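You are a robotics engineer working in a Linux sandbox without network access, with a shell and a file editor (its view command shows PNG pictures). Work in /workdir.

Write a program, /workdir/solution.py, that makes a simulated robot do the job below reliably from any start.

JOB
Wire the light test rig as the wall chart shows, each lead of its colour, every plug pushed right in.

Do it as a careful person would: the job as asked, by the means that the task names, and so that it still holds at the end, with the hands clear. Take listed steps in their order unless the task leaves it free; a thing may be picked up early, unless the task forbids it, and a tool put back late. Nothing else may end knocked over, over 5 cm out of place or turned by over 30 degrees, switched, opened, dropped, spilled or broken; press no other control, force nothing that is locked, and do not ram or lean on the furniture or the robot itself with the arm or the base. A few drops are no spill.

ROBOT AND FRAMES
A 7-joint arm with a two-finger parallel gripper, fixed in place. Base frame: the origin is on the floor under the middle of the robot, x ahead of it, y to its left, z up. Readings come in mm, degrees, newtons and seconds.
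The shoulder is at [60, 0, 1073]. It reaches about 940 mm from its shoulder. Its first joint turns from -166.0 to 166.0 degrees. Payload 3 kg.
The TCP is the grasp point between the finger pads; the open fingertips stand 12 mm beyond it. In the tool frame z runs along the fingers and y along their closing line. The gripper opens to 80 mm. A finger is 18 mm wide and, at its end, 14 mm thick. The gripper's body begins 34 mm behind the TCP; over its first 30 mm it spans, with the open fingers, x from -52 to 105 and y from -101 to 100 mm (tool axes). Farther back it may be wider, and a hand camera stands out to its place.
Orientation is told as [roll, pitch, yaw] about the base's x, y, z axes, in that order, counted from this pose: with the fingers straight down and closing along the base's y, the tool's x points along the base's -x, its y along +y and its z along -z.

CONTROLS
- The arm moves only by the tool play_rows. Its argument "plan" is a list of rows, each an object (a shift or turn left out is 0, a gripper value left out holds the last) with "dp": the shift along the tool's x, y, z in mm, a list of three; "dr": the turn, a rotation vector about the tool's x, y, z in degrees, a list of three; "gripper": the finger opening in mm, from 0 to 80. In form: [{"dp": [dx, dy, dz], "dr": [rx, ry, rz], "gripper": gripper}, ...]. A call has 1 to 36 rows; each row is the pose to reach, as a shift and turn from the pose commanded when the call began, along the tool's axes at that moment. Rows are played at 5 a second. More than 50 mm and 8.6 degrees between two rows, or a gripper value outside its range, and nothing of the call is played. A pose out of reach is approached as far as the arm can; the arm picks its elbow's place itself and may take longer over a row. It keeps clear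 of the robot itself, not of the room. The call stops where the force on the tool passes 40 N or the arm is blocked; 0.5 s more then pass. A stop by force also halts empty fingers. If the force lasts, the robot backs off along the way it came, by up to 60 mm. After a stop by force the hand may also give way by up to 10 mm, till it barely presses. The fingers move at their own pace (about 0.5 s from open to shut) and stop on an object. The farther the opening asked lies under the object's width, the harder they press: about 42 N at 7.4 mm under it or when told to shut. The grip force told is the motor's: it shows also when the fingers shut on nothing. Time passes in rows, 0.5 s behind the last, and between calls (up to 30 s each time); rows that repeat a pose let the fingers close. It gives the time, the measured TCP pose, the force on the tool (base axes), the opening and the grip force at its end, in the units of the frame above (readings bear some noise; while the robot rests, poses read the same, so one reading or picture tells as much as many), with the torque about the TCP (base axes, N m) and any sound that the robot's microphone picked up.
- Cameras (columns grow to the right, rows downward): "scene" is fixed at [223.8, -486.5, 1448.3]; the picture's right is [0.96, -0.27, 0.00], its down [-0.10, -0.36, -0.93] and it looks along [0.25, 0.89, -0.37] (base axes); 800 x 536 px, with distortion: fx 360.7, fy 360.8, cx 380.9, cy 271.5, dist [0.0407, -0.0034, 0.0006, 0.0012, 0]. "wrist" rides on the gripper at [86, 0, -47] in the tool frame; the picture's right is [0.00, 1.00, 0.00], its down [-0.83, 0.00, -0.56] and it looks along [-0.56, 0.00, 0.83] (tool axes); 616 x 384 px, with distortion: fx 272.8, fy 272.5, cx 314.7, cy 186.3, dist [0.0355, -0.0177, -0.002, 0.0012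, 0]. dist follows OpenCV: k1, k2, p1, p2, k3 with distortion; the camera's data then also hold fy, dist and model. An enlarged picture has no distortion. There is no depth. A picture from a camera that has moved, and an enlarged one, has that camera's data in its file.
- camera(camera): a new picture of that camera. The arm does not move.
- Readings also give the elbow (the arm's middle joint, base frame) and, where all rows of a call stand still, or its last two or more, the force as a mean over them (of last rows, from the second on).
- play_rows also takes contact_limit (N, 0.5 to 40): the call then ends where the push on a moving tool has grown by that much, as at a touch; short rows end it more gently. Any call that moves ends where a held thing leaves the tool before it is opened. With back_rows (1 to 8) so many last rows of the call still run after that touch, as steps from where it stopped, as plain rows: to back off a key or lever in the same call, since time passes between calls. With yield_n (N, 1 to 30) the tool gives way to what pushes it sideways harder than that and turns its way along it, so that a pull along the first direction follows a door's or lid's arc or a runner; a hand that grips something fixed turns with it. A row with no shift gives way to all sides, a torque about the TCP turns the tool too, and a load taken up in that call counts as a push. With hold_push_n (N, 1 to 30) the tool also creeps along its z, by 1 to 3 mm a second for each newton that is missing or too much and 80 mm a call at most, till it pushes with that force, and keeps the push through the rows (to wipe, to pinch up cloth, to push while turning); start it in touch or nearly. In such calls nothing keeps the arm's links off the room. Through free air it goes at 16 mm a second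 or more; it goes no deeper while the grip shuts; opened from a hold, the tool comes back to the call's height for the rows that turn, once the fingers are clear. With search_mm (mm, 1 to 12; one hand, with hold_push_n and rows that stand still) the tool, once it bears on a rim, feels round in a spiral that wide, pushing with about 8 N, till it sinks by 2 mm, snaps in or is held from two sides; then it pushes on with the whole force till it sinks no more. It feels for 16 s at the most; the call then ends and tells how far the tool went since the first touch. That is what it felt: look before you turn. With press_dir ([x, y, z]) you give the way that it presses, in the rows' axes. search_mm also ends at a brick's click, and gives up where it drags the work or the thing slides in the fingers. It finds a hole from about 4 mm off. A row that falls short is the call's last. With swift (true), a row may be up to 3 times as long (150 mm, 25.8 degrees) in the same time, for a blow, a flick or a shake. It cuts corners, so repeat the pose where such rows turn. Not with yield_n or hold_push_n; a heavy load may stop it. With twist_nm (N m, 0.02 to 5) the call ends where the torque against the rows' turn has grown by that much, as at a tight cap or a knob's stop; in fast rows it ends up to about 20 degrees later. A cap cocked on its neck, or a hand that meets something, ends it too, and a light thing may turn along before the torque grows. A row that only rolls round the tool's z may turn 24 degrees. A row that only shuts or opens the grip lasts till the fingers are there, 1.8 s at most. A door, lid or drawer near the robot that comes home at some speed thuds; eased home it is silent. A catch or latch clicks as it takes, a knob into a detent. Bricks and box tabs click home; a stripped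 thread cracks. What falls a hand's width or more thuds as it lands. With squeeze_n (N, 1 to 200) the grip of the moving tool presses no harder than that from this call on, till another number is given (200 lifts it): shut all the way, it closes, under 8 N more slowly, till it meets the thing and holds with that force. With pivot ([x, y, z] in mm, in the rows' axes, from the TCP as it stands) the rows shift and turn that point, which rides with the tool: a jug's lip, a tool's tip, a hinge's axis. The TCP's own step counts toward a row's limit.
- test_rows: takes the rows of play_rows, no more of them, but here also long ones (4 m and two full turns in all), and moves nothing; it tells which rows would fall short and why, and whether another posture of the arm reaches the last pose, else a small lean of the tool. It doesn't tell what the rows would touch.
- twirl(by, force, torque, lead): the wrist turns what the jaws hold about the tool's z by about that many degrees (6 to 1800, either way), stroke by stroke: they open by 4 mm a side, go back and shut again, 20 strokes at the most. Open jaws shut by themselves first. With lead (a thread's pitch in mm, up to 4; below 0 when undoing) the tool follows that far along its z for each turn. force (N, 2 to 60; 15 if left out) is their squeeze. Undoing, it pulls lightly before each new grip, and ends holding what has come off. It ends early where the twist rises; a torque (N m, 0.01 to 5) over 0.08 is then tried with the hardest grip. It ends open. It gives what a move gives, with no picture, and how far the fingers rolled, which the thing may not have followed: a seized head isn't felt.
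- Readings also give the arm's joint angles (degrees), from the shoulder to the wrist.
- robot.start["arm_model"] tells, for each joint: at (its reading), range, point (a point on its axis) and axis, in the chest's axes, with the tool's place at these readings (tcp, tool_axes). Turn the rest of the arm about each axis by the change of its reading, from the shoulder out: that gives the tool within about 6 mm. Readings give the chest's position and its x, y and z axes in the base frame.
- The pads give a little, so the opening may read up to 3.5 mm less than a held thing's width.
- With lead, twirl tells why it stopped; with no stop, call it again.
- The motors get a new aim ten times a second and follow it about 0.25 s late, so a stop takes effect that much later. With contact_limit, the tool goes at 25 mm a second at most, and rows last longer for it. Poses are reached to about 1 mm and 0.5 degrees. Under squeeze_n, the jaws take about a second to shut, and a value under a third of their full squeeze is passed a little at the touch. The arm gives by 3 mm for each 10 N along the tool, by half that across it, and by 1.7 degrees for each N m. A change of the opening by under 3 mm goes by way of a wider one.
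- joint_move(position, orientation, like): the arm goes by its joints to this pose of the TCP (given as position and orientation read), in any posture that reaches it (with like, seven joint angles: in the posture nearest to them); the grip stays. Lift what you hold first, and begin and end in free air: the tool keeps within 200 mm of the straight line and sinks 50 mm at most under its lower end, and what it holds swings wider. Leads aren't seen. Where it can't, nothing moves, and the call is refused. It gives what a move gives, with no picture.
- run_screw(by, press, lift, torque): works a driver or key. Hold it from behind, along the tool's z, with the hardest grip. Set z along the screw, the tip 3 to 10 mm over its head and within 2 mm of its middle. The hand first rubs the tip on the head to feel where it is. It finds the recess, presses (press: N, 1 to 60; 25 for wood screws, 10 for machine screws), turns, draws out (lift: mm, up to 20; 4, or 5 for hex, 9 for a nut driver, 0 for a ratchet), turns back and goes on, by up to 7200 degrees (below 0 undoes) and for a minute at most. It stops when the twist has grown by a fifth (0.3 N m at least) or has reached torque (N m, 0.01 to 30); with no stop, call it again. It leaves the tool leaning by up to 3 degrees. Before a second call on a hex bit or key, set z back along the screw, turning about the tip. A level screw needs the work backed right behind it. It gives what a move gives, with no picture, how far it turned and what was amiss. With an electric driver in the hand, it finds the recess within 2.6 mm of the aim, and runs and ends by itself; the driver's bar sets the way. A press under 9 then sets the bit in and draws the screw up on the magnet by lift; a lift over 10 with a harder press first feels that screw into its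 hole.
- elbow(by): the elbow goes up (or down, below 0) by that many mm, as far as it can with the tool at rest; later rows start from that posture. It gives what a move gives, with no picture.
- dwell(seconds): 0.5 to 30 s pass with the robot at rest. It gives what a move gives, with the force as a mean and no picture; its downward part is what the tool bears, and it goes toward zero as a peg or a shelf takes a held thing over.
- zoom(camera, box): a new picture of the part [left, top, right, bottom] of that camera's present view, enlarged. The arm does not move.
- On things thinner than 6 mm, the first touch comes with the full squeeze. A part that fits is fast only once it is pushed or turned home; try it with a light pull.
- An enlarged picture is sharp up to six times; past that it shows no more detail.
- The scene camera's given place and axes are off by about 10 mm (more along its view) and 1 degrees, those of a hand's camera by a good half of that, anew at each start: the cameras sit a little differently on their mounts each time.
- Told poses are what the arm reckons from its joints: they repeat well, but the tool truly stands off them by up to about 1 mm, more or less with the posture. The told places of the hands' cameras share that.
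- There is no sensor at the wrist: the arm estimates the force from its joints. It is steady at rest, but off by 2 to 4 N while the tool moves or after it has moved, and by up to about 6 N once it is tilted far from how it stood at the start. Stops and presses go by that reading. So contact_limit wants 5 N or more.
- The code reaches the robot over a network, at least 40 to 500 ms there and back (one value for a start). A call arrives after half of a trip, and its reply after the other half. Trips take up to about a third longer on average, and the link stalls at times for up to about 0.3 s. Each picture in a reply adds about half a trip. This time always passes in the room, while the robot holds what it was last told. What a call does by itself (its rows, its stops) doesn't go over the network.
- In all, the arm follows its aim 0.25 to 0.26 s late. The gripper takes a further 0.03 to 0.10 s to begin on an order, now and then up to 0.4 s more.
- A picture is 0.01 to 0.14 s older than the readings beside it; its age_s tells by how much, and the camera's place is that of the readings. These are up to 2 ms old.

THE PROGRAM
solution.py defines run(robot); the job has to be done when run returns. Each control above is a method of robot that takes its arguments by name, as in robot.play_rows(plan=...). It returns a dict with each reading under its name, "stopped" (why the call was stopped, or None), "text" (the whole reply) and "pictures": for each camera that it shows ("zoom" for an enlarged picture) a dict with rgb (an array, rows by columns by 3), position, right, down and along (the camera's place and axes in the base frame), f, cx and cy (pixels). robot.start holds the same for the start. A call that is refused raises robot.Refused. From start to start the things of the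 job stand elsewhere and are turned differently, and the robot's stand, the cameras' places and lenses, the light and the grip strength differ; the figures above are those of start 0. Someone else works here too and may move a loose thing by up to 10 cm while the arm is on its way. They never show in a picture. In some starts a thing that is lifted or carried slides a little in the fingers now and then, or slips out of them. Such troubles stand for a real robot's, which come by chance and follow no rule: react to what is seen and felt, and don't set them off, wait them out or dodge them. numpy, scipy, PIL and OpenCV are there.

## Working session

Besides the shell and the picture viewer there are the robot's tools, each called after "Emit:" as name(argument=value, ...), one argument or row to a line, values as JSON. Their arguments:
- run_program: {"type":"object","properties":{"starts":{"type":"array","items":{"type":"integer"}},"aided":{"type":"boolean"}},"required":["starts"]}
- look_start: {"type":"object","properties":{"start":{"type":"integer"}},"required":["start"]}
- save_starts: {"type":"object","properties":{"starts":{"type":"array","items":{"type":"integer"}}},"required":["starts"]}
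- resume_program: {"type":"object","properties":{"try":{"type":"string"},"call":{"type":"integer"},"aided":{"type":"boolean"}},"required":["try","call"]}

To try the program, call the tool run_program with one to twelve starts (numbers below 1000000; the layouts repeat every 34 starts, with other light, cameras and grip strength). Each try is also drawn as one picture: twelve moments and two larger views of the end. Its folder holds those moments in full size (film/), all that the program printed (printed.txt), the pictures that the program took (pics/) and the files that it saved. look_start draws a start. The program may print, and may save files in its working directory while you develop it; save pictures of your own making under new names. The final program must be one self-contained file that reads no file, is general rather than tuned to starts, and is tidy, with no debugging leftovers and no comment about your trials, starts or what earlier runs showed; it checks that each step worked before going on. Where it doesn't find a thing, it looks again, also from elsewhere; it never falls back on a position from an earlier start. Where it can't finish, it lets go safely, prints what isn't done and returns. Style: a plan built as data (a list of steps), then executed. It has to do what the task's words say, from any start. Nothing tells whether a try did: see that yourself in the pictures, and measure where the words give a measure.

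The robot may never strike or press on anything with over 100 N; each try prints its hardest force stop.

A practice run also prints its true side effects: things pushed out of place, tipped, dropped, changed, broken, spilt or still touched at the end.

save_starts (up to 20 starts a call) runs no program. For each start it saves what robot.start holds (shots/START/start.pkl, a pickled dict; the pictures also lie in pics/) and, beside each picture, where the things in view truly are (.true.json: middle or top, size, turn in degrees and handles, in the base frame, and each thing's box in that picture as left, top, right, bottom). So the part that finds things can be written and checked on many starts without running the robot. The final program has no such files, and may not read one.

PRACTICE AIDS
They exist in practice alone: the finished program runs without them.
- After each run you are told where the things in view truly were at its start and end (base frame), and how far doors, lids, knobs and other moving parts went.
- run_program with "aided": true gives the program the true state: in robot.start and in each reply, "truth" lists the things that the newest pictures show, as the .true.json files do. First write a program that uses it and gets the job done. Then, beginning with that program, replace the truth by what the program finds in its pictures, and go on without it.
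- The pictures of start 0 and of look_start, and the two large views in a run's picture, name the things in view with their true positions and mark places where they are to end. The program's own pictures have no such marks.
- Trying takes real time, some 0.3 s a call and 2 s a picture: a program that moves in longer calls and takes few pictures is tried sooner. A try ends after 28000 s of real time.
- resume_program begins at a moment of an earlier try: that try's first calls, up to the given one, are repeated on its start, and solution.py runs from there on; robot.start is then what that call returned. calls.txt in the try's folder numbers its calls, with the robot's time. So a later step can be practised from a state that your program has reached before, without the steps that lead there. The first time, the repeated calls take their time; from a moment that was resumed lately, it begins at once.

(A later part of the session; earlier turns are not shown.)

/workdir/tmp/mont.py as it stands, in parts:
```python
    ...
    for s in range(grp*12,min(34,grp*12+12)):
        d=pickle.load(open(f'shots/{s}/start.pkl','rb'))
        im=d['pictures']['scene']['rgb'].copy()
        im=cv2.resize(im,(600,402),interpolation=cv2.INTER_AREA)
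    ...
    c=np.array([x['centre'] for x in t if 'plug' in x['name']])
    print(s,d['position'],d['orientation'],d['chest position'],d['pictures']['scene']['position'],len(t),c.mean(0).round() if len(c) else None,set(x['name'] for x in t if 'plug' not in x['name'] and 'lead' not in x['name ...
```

View /workdir/tmp/m0.png

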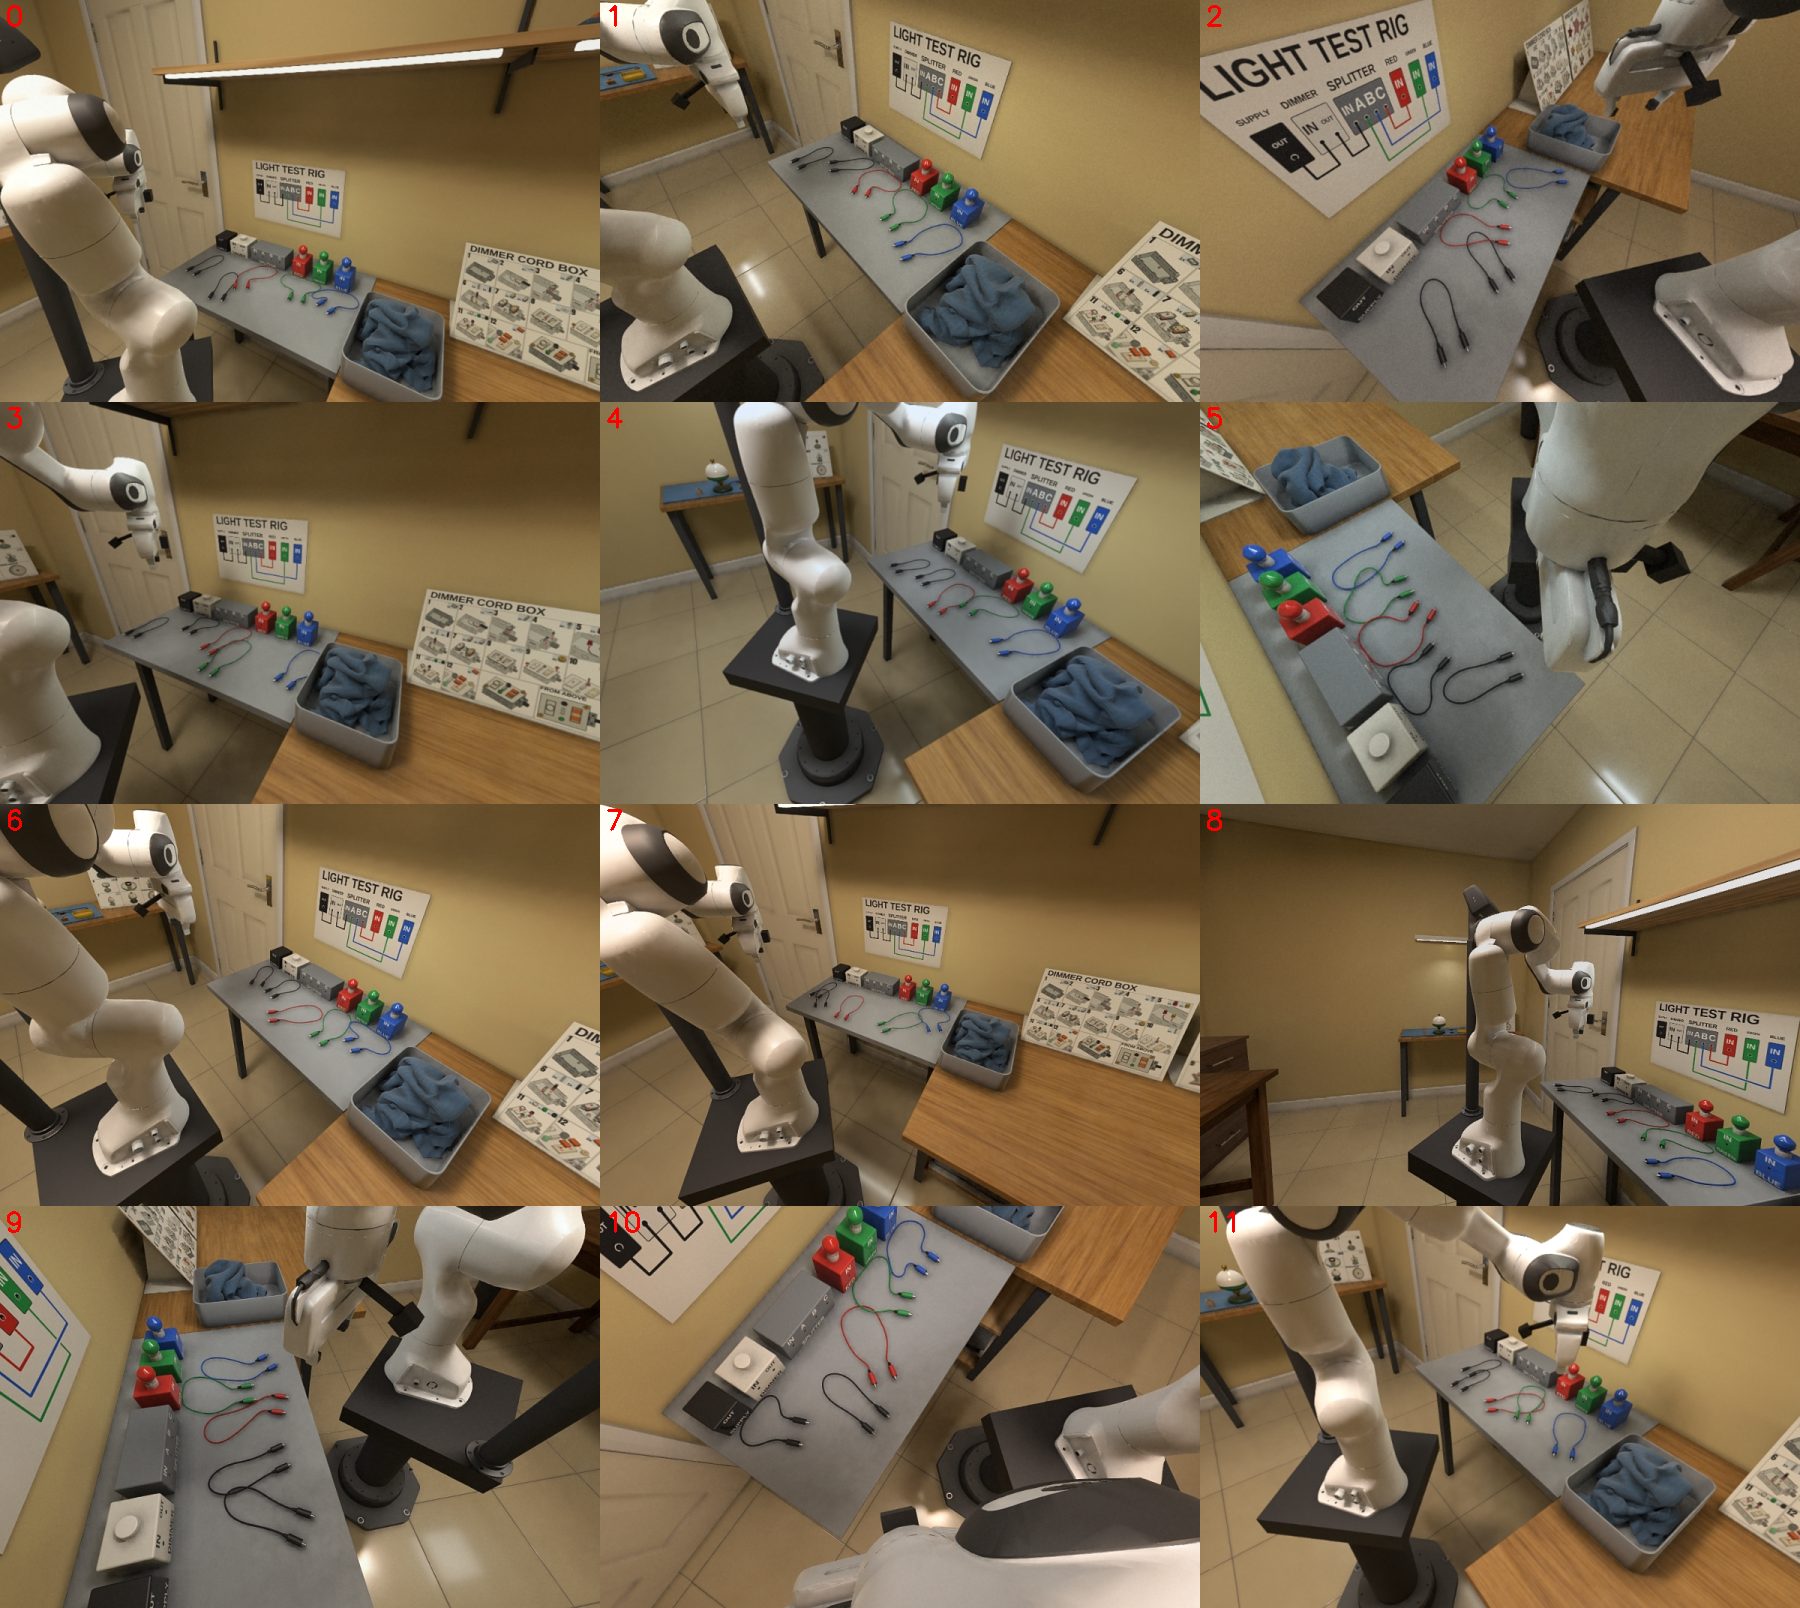

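View /workdir/tmp/m1.png

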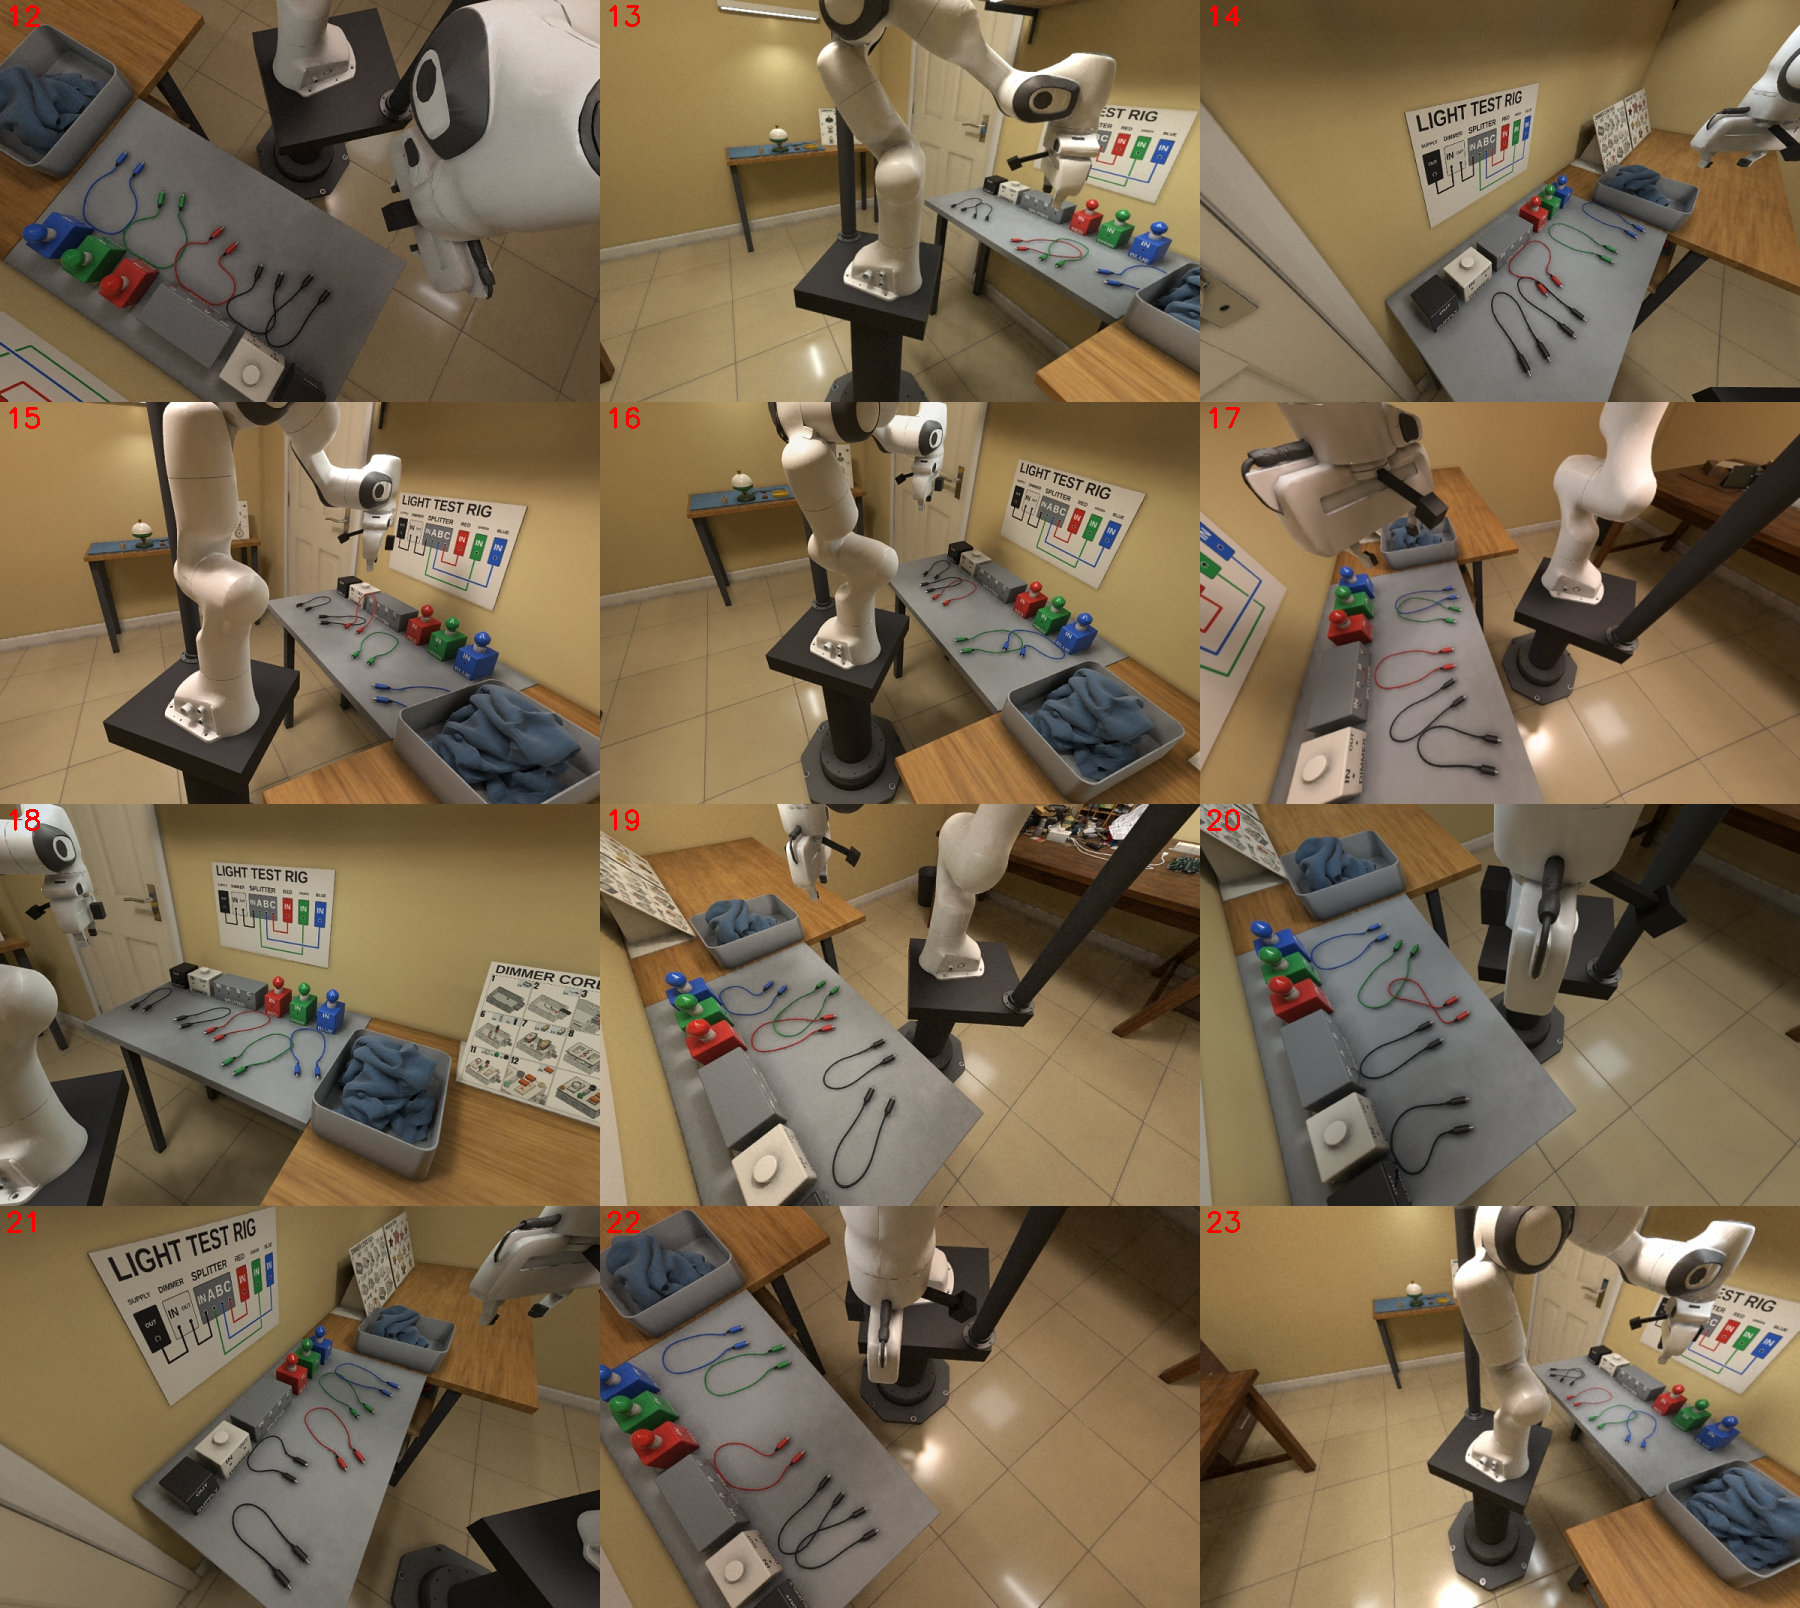

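View /workdir/tmp/m2.png

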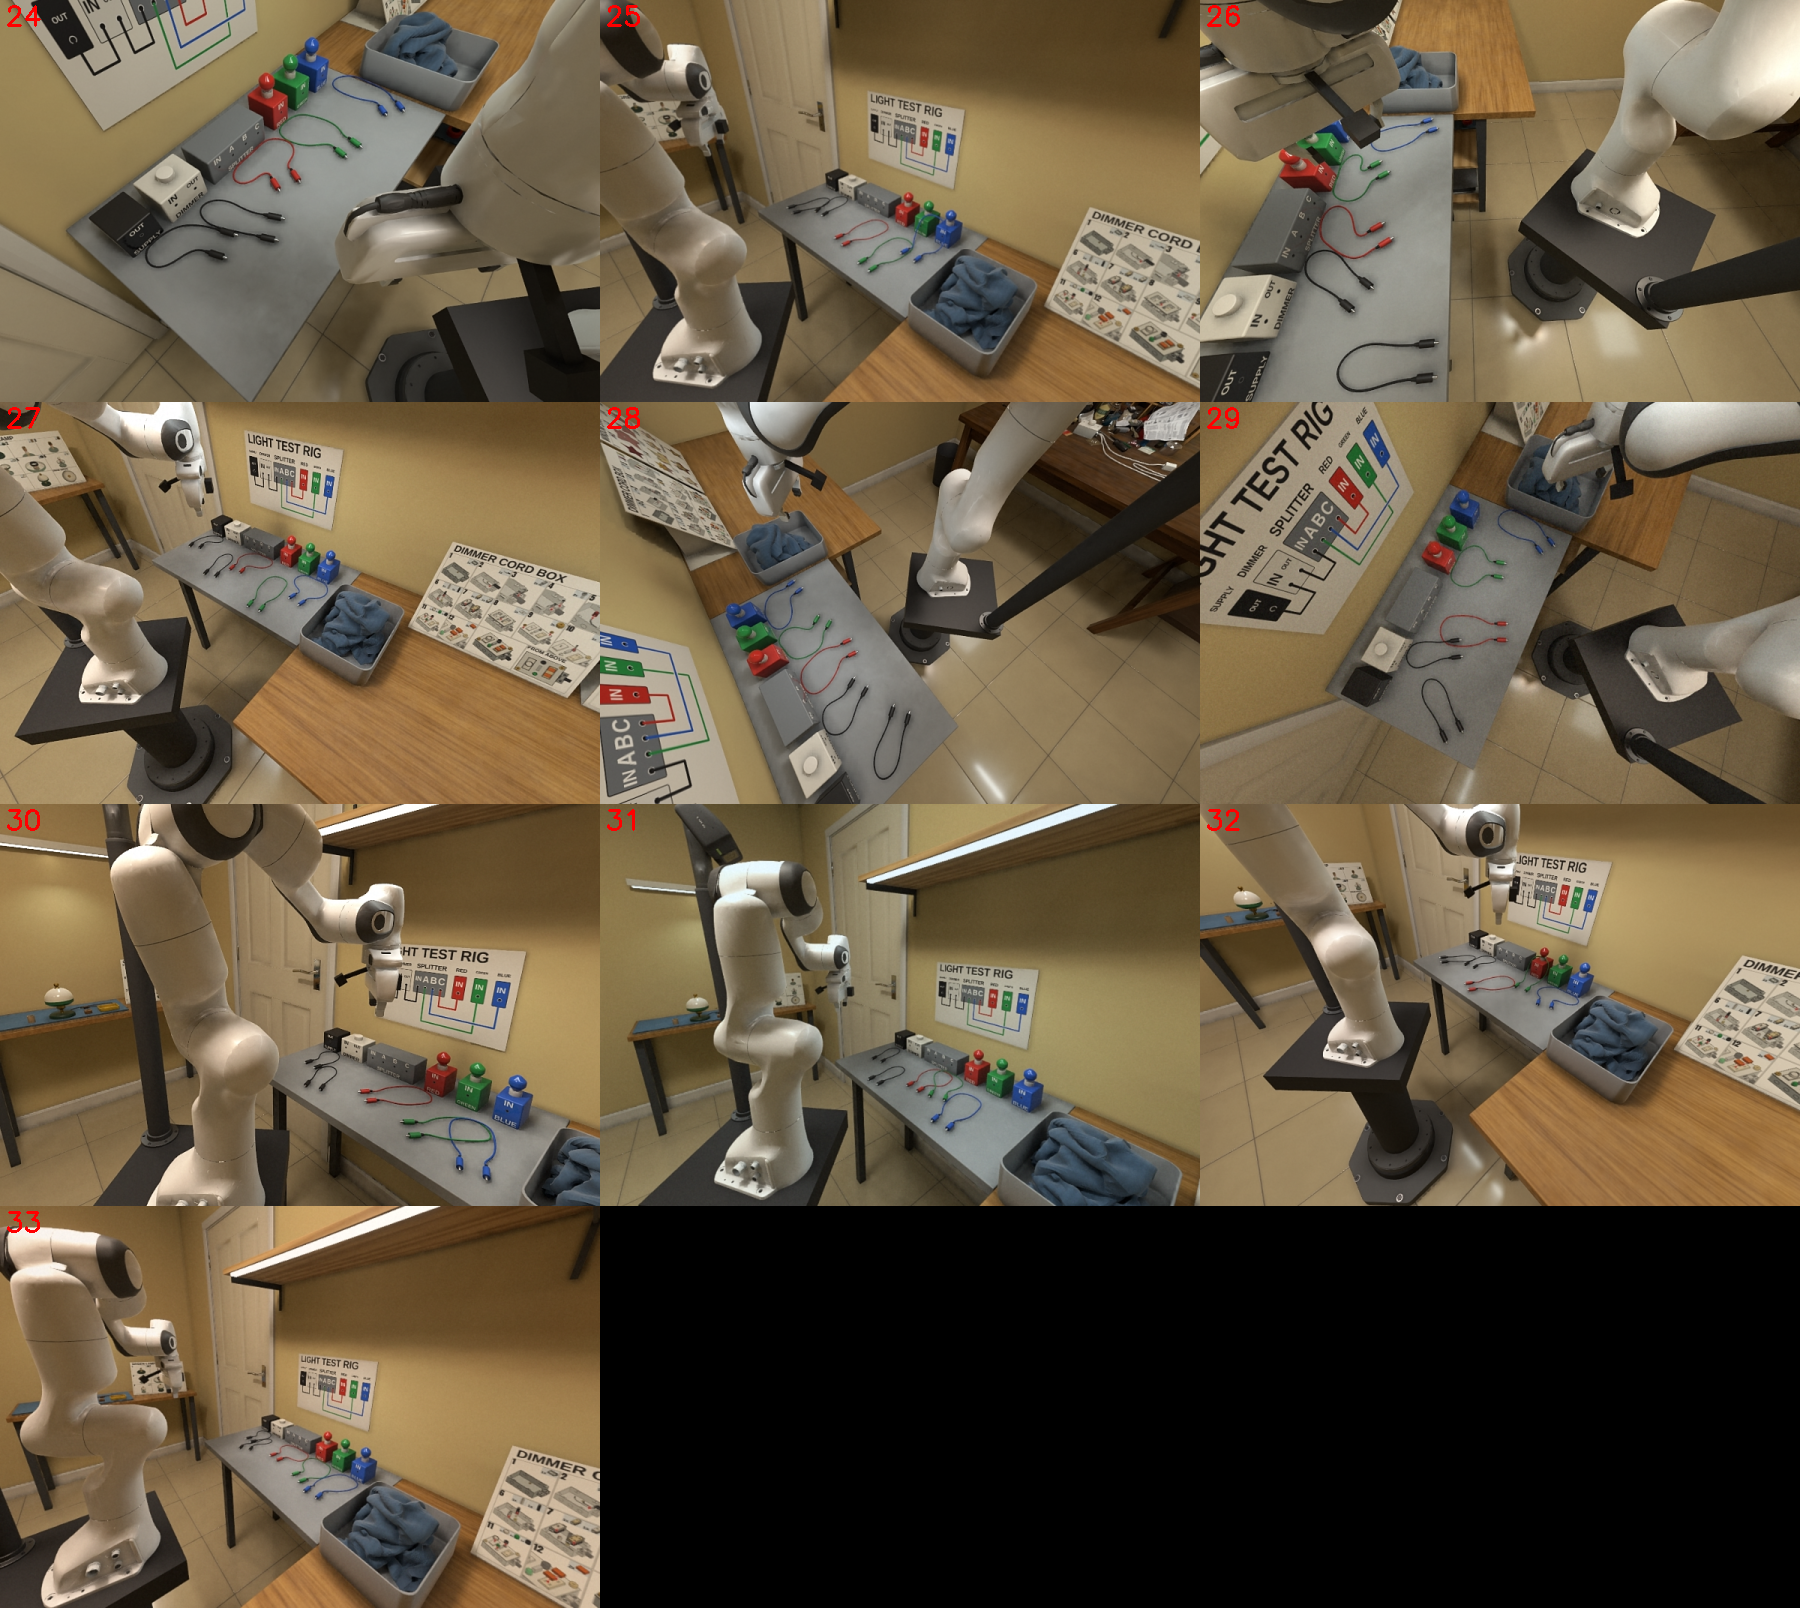

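```bash
cd /workdir; cat > tmp/mont2.py <<'E'
import pickle, numpy as np, cv2, json, collections
ims=[]
for s in [3,4,8,15,16,17,26,27,30]:
    d=pickle.load(open(f'shots/{s}/start.pkl','rb'))
    im=d['pictures']['wrist']['rgb'].copy()
    cv2.putText(im,str(s),(5,25),0,0.9,(255,0,0),2)
    ims.append(im)
M=np.vstack([np.hstack(ims[i*3:i*3+3]) for i in range(3)])
cv2.imwrite(f'tmp/w.png',M[...,::-1])
for s in range(34):
    d=pickle.load(open(f'shots/{s}/start.pkl','rb'))
    p=d['pictures']
    print(s,p['scene']['rgb'].shape,p['scene']['f'],p['wrist']['rgb'].shape,p['wrist']['f'],p['wrist']['position']-np.array(d['position']),p['wrist']['along'],d['joint angles'])
E
python3 tmp/mont2.py
```

```text
0 (536, 800, 3) 360.7 (384, 616, 3) 272.8 [-85.6  -0.5  46.3] [ 5.616e-01 -4.000e-04 -8.274e-01] [44.4, -16.5, 54.0, 127.7, 15.0, 63.0, 90.3]
1 (536, 800, 3) 376.0 (384, 616, 3) 272.8 [-85.9  -0.9  46.4] [ 5.615e-01  8.000e-04 -8.275e-01] [44.2, -20.5, 0.0, 141.9, 0.0, 58.6, 44.0]
2 (536, 800, 3) 266.9 (384, 616, 3) 272.8 [-85.7  -0.7  46.1] [ 0.5623  0.0015 -0.8269] [19.8, -34.0, -0.8, 152.3, -0.5, 61.7, 19.4]
3 (536, 800, 3) 318.6 (384, 616, 3) 272.8 [-84.9   0.5  45.9] [ 5.621e-01 -1.000e-04 -8.271e-01] [63.6, -15.9, 0.7, 137.2, 0.2, 58.6, 64.2]
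4 (536, 800, 3) 381.6 (384, 616, 3) 272.8 [-86.1   0.8  45.9] [ 5.621e-01 -2.000e-04 -8.271e-01] [60.3, -3.4, 0.0, 122.4, -0.1, 61.0, 60.3]
5 (536, 800, 3) 309.0 (384, 616, 3) 272.8 [-85.8   0.6  46.3] [ 0.5612 -0.0012 -0.8277] [78.9, -2.8, 0.6, 126.6, 0.1, 56.2, 79.5]
6 (536, 800, 3) 360.2 (384, 616, 3) 272.8 [-85.9  -0.1  46.5] [ 5.617e-01  1.000e-04 -8.273e-01] [50.1, -18.7, 0.3, 135.6, 0.1, 63.0, 50.3]
7 (536, 800, 3) 322.6 (384, 616, 3) 272.8 [-84.9  -0.5  45.9] [ 0.5614  0.001  -0.8275] [32.6, -21.8, 60.0, 128.0, 20.8, 64.8, 81.5]
8 (536, 800, 3) 334.9 (384, 616, 3) 272.8 [-84.9   0.1  46.3] [ 0.5621 -0.0018 -0.8271] [74.8, -15.6, 0.2, 137.4, 0.1, 58.2, 75.1]
9 (536, 800, 3) 343.3 (384, 616, 3) 272.8 [-86.    0.9  45.8] [ 5.620e-01 -7.000e-04 -8.271e-01] [69.3, -32.1, 0.2, 157.2, 0.2, 55.0, 69.4]
10 (536, 800, 3) 398.8 (384, 616, 3) 272.8 [-86.4   0.4  46. ] [ 0.5628  0.0025 -0.8266] [57.6, -10.6, 40.7, 129.8, 8.1, 58.5, 93.5]
11 (536, 800, 3) 419.3 (384, 616, 3) 272.8 [-85.3  -0.4  46.2] [ 5.613e-01 -2.000e-04 -8.276e-01] [26.8, -8.2, 0.1, 131.6, 0.0, 56.5, 26.9]
12 (536, 800, 3) 389.2 (384, 616, 3) 272.8 [-84.9  -0.1  46.4] [ 0.5626  0.0014 -0.8268] [52.6, -11.5, 40.2, 134.5, 9.2, 54.5, 86.8]
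13 (536, 800, 3) 376.5 (384, 616, 3) 272.8 [-85.2  -0.2  46.5] [ 5.627e-01  1.000e-04 -8.267e-01] [8.8, -33.1, 1.5, 157.2, 1.0, 55.9, 9.4]
14 (536, 800, 3) 279.1 (384, 616, 3) 272.8 [-86.1   0.7  46.2] [ 5.627e-01 -6.000e-04 -8.267e-01] [5.8, -11.5, 0.5, 136.7, 0.1, 54.9, 6.2]
15 (536, 800, 3) 414.3 (384, 616, 3) 272.8 [-85.5   0.5  46.3] [ 5.625e-01 -8.000e-04 -8.268e-01] [60.5, -2.5, 1.1, 130.1, 0.1, 52.4, 61.6]
16 (536, 800, 3) 419.3 (384, 616, 3) 272.8 [-85.4  -0.4  46.3] [ 5.614e-01 -1.000e-04 -8.276e-01] [77.7, -23.3, 1.2, 140.1, 0.6, 63.2, 78.6]
17 (536, 800, 3) 263.2 (384, 616, 3) 272.8 [-85.3  -0.6  46.4] [ 5.612e-01 -2.000e-04 -8.277e-01] [59.8, -4.6, 1.9, 118.8, 0.2, 65.8, 61.6]
18 (536, 800, 3) 411.7 (384, 616, 3) 272.8 [-86.4  -0.2  46.3] [ 0.5614  0.0025 -0.8276] [76.4, -19.0, 5.3, 144.2, 2.1, 54.7, 80.2]
19 (536, 800, 3) 297.0 (384, 616, 3) 272.8 [-85.4   0.2  46.6] [ 5.621e-01 -3.000e-04 -8.270e-01] [8.5, -28.4, 1.2, 157.0, 0.7, 51.4, 9.2]
20 (536, 800, 3) 344.9 (384, 616, 3) 272.8 [-85.4   0.2  46.3] [ 0.5629  0.0021 -0.8266] [60.0, -18.9, 30.9, 136.0, 11.0, 60.8, 84.0]
21 (536, 800, 3) 319.5 (384, 616, 3) 272.8 [-85.3   0.4  46.4] [ 5.626e-01 -2.000e-04 -8.267e-01] [50.0, -33.7, -15.5, 147.9, -9.4, 65.2, 41.0]
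22 (536, 800, 3) 404.1 (384, 616, 3) 272.8 [-84.7   0.   45.9] [ 0.5612  0.002  -0.8277] [70.9, -28.7, 16.2, 145.5, 8.8, 62.4, 81.1]
23 (536, 800, 3) 322.7 (384, 616, 3) 272.8 [-85.7   0.4  45.9] [ 5.635e-01  6.000e-04 -8.260e-01] [41.1, -20.1, 0.2, 135.7, 0.1, 64.4, 41.3]
24 (536, 800, 3) 397.6 (384, 616, 3) 272.8 [-85.9  -0.3  46.5] [ 5.633e-01 -8.000e-04 -8.262e-01] [75.6, -28.6, 1.0, 155.1, 0.5, 53.5, 76.1]
25 (536, 800, 3) 409.4 (384, 616, 3) 272.8 [-86.2  -0.5  46.1] [ 0.5633  0.0013 -0.8263] [54.5, -13.9, 49.8, 126.6, 11.9, 62.7, 98.1]
26 (536, 800, 3) 301.7 (384, 616, 3) 272.8 [-85.3   0.4  46.4] [ 0.5634 -0.0014 -0.8262] [54.1, -2.5, 0.3, 125.9, 0.0, 56.5, 54.3]
27 (536, 800, 3) 347.3 (384, 616, 3) 272.8 [-86.   -0.6  46. ] [ 5.608e-01  6.000e-04 -8.279e-01] [64.1, -11.8, 0.5, 135.0, 0.1, 56.8, 64.6]
28 (536, 800, 3) 263.2 (384, 616, 3) 272.8 [-85.5  -0.7  46.8] [ 0.5632 -0.0009 -0.8263] [9.4, -17.8, 0.6, 133.1, 0.1, 64.7, 9.9]
29 (536, 800, 3) 282.1 (384, 616, 3) 272.8 [-86.4   0.6  46.4] [ 5.616e-01 -2.000e-04 -8.274e-01] [21.9, -9.9, 0.0, 135.9, 0.0, 54.0, 21.9]
30 (536, 800, 3) 418.9 (384, 616, 3) 272.8 [-85.7   0.1  46.5] [ 0.5628 -0.0011 -0.8265] [42.9, -17.8, 1.1, 139.5, 0.4, 58.2, 43.7]
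31 (536, 800, 3) 340.7 (384, 616, 3) 272.8 [-85.2  -0.2  46.1] [ 0.5626  0.001  -0.8267] [77.0, -3.3, 12.0, 130.0, 0.8, 53.2, 88.5]
32 (536, 800, 3) 315.0 (384, 616, 3) 272.8 [-85.2   0.1  46.4] [ 0.5626  0.001  -0.8267] [38.9, -14.6, 0.0, 137.3, 0.0, 57.2, 38.9]
33 (536, 800, 3) 311.4 (384, 616, 3) 272.8 [-86.3   0.2  46.3] [ 5.636e-01  5.000e-04 -8.261e-01] [57.7, -6.0, 1.9, 131.2, 0.3, 54.7, 59.6]
```

View /workdir/tmp/w.png

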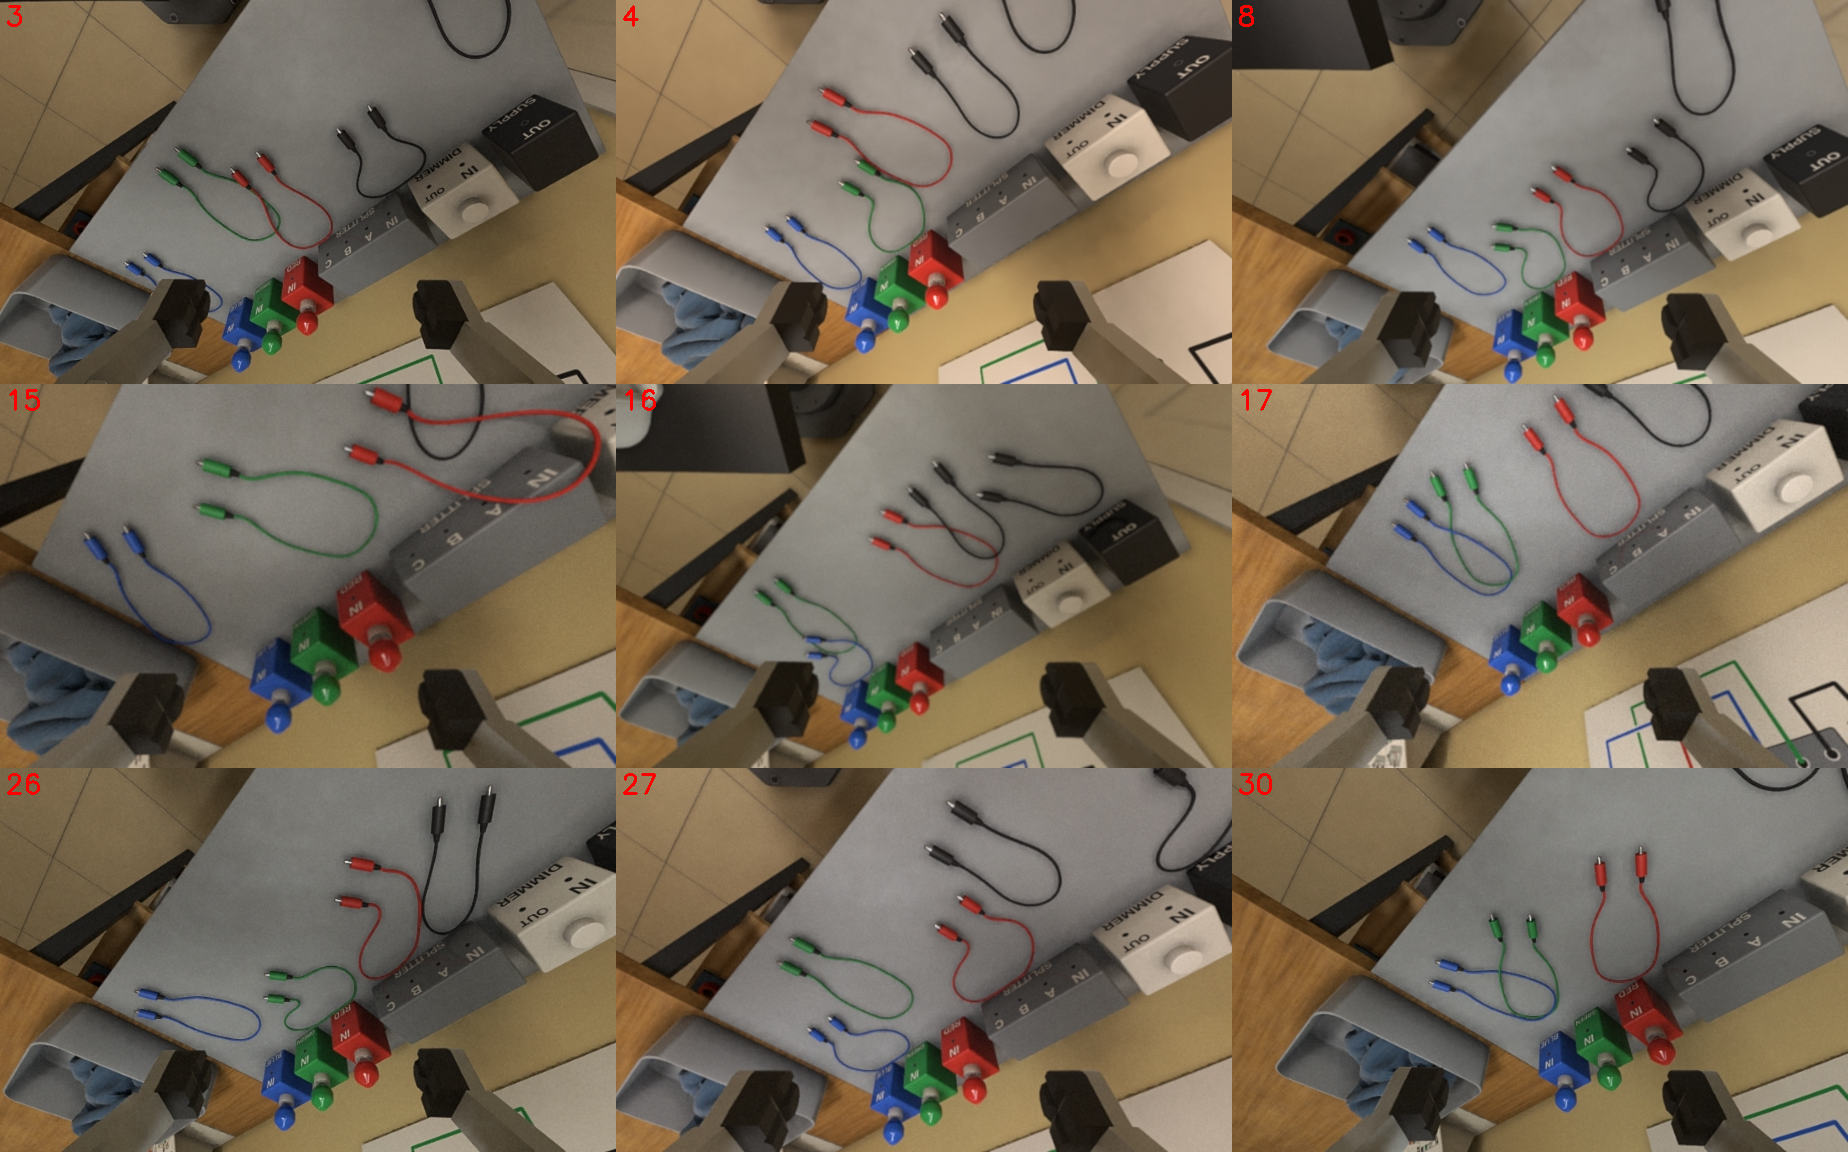

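```bash
cd /workdir; mkdir -p dev; cat > dev/cam.py <<'E'
import numpy as np, cv2, pickle, json
class Cam:
    def __init__(s,p):
        s.rgb=p.get('rgb'); s.o=np.array(p['position'],float)
        R=np.array([p['right'],p['down'],p['along']],float)
        u,_,vt=np.linalg.svd(R); s.R=u@vt
        s.fx=float(p['f']); s.fy=float(p.get('fy') or p['f']); s.cx=float(p['cx']); s.cy=float(p['cy'])
        d=p.get('dist'); s.d=np.zeros(5) if d is None else np.array(d,float)
    def proj(s,P):
        q=(np.asarray(P,float)-s.o)@s.R.T
        z=np.maximum(q[...,2],1e-3); x=np.clip(q[...,0]/z,-2,2); y=np.clip(q[...,1]/z,-2,2)
        k1,k2,p1,p2,k3=s.d; r=x*x+y*y; g=1+k1*r+k2*r*r+k3*r**3
        return np.stack([s.fx*(x*g+2*p1*x*y+p2*(r+2*x*x))+s.cx, s.fy*(y*g+p1*(r+2*y*y)+2*p2*x*y)+s.cy],-1)
    def ray(s,uv):
        uv=np.asarray(uv,float); K=np.array([[s.fx,0,s.cx],[0,s.fy,s.cy],[0,0,1]])
        n=cv2.undistortPoints(uv.reshape(-1,1,2),K,s.d).reshape(uv.shape)
        d=np.concatenate([n,np.ones(n.shape[:-1]+(1,))],-1)@s.R
        return d/np.linalg.norm(d,axis=-1,keepdims=True)
    def hit(s,uv,z):
        d=s.ray(uv); return s.o+d*((z-s.o[2])/d[...,2])[...,None]
    def sample(s,P):
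        uv=s.proj(P).astype(np.float32)
        return cv2.remap(s.rgb,uv[...,0],uv[...,1],cv2.INTER_CUBIC)
def load(path):
    p=json.load(open(path+'.json')); p['rgb']=cv2.imread(path+'.png')[...,::-1].copy(); return Cam(p)
def start(s): return pickle.load(open(f'/workdir/shots/{s}/start.pkl','rb'))
E
cat > tmp/ortho.py <<'E'
import sys; sys.path.insert(0,'dev')
from cam import *
ims=[]
for s in [0,1,2,4,6,10,24,26,33]:
    c=Cam(start(s)['pictures']['scene'])
    X,Y=np.meshgrid(np.arange(-200,1000,2.),np.arange(900,-300,-2.))
    im=c.sample(np.stack([X,Y,0*X+740],-1))
    for g in range(-200,1000,200):
        cv2.line(im,((g+200)//2,0),((g+200)//2,600),(255,255,255),1); cv2.line(im,(0,(900-g)//2),(600,(900-g)//2),(255,255,255),1)
    cv2.circle(im,(130,450),5,(255,0,0),-1)
    cv2.putText(im,str(s),(5,25),0,0.9,(255,0,0),2)
    ims.append(im)
cv2.imwrite('tmp/o.png',np.vstack([np.hstack(ims[i*3:i*3+3]) for i in range(3)])[...,::-1])
E
python3 tmp/ortho.py
```

```text
(no output)
```

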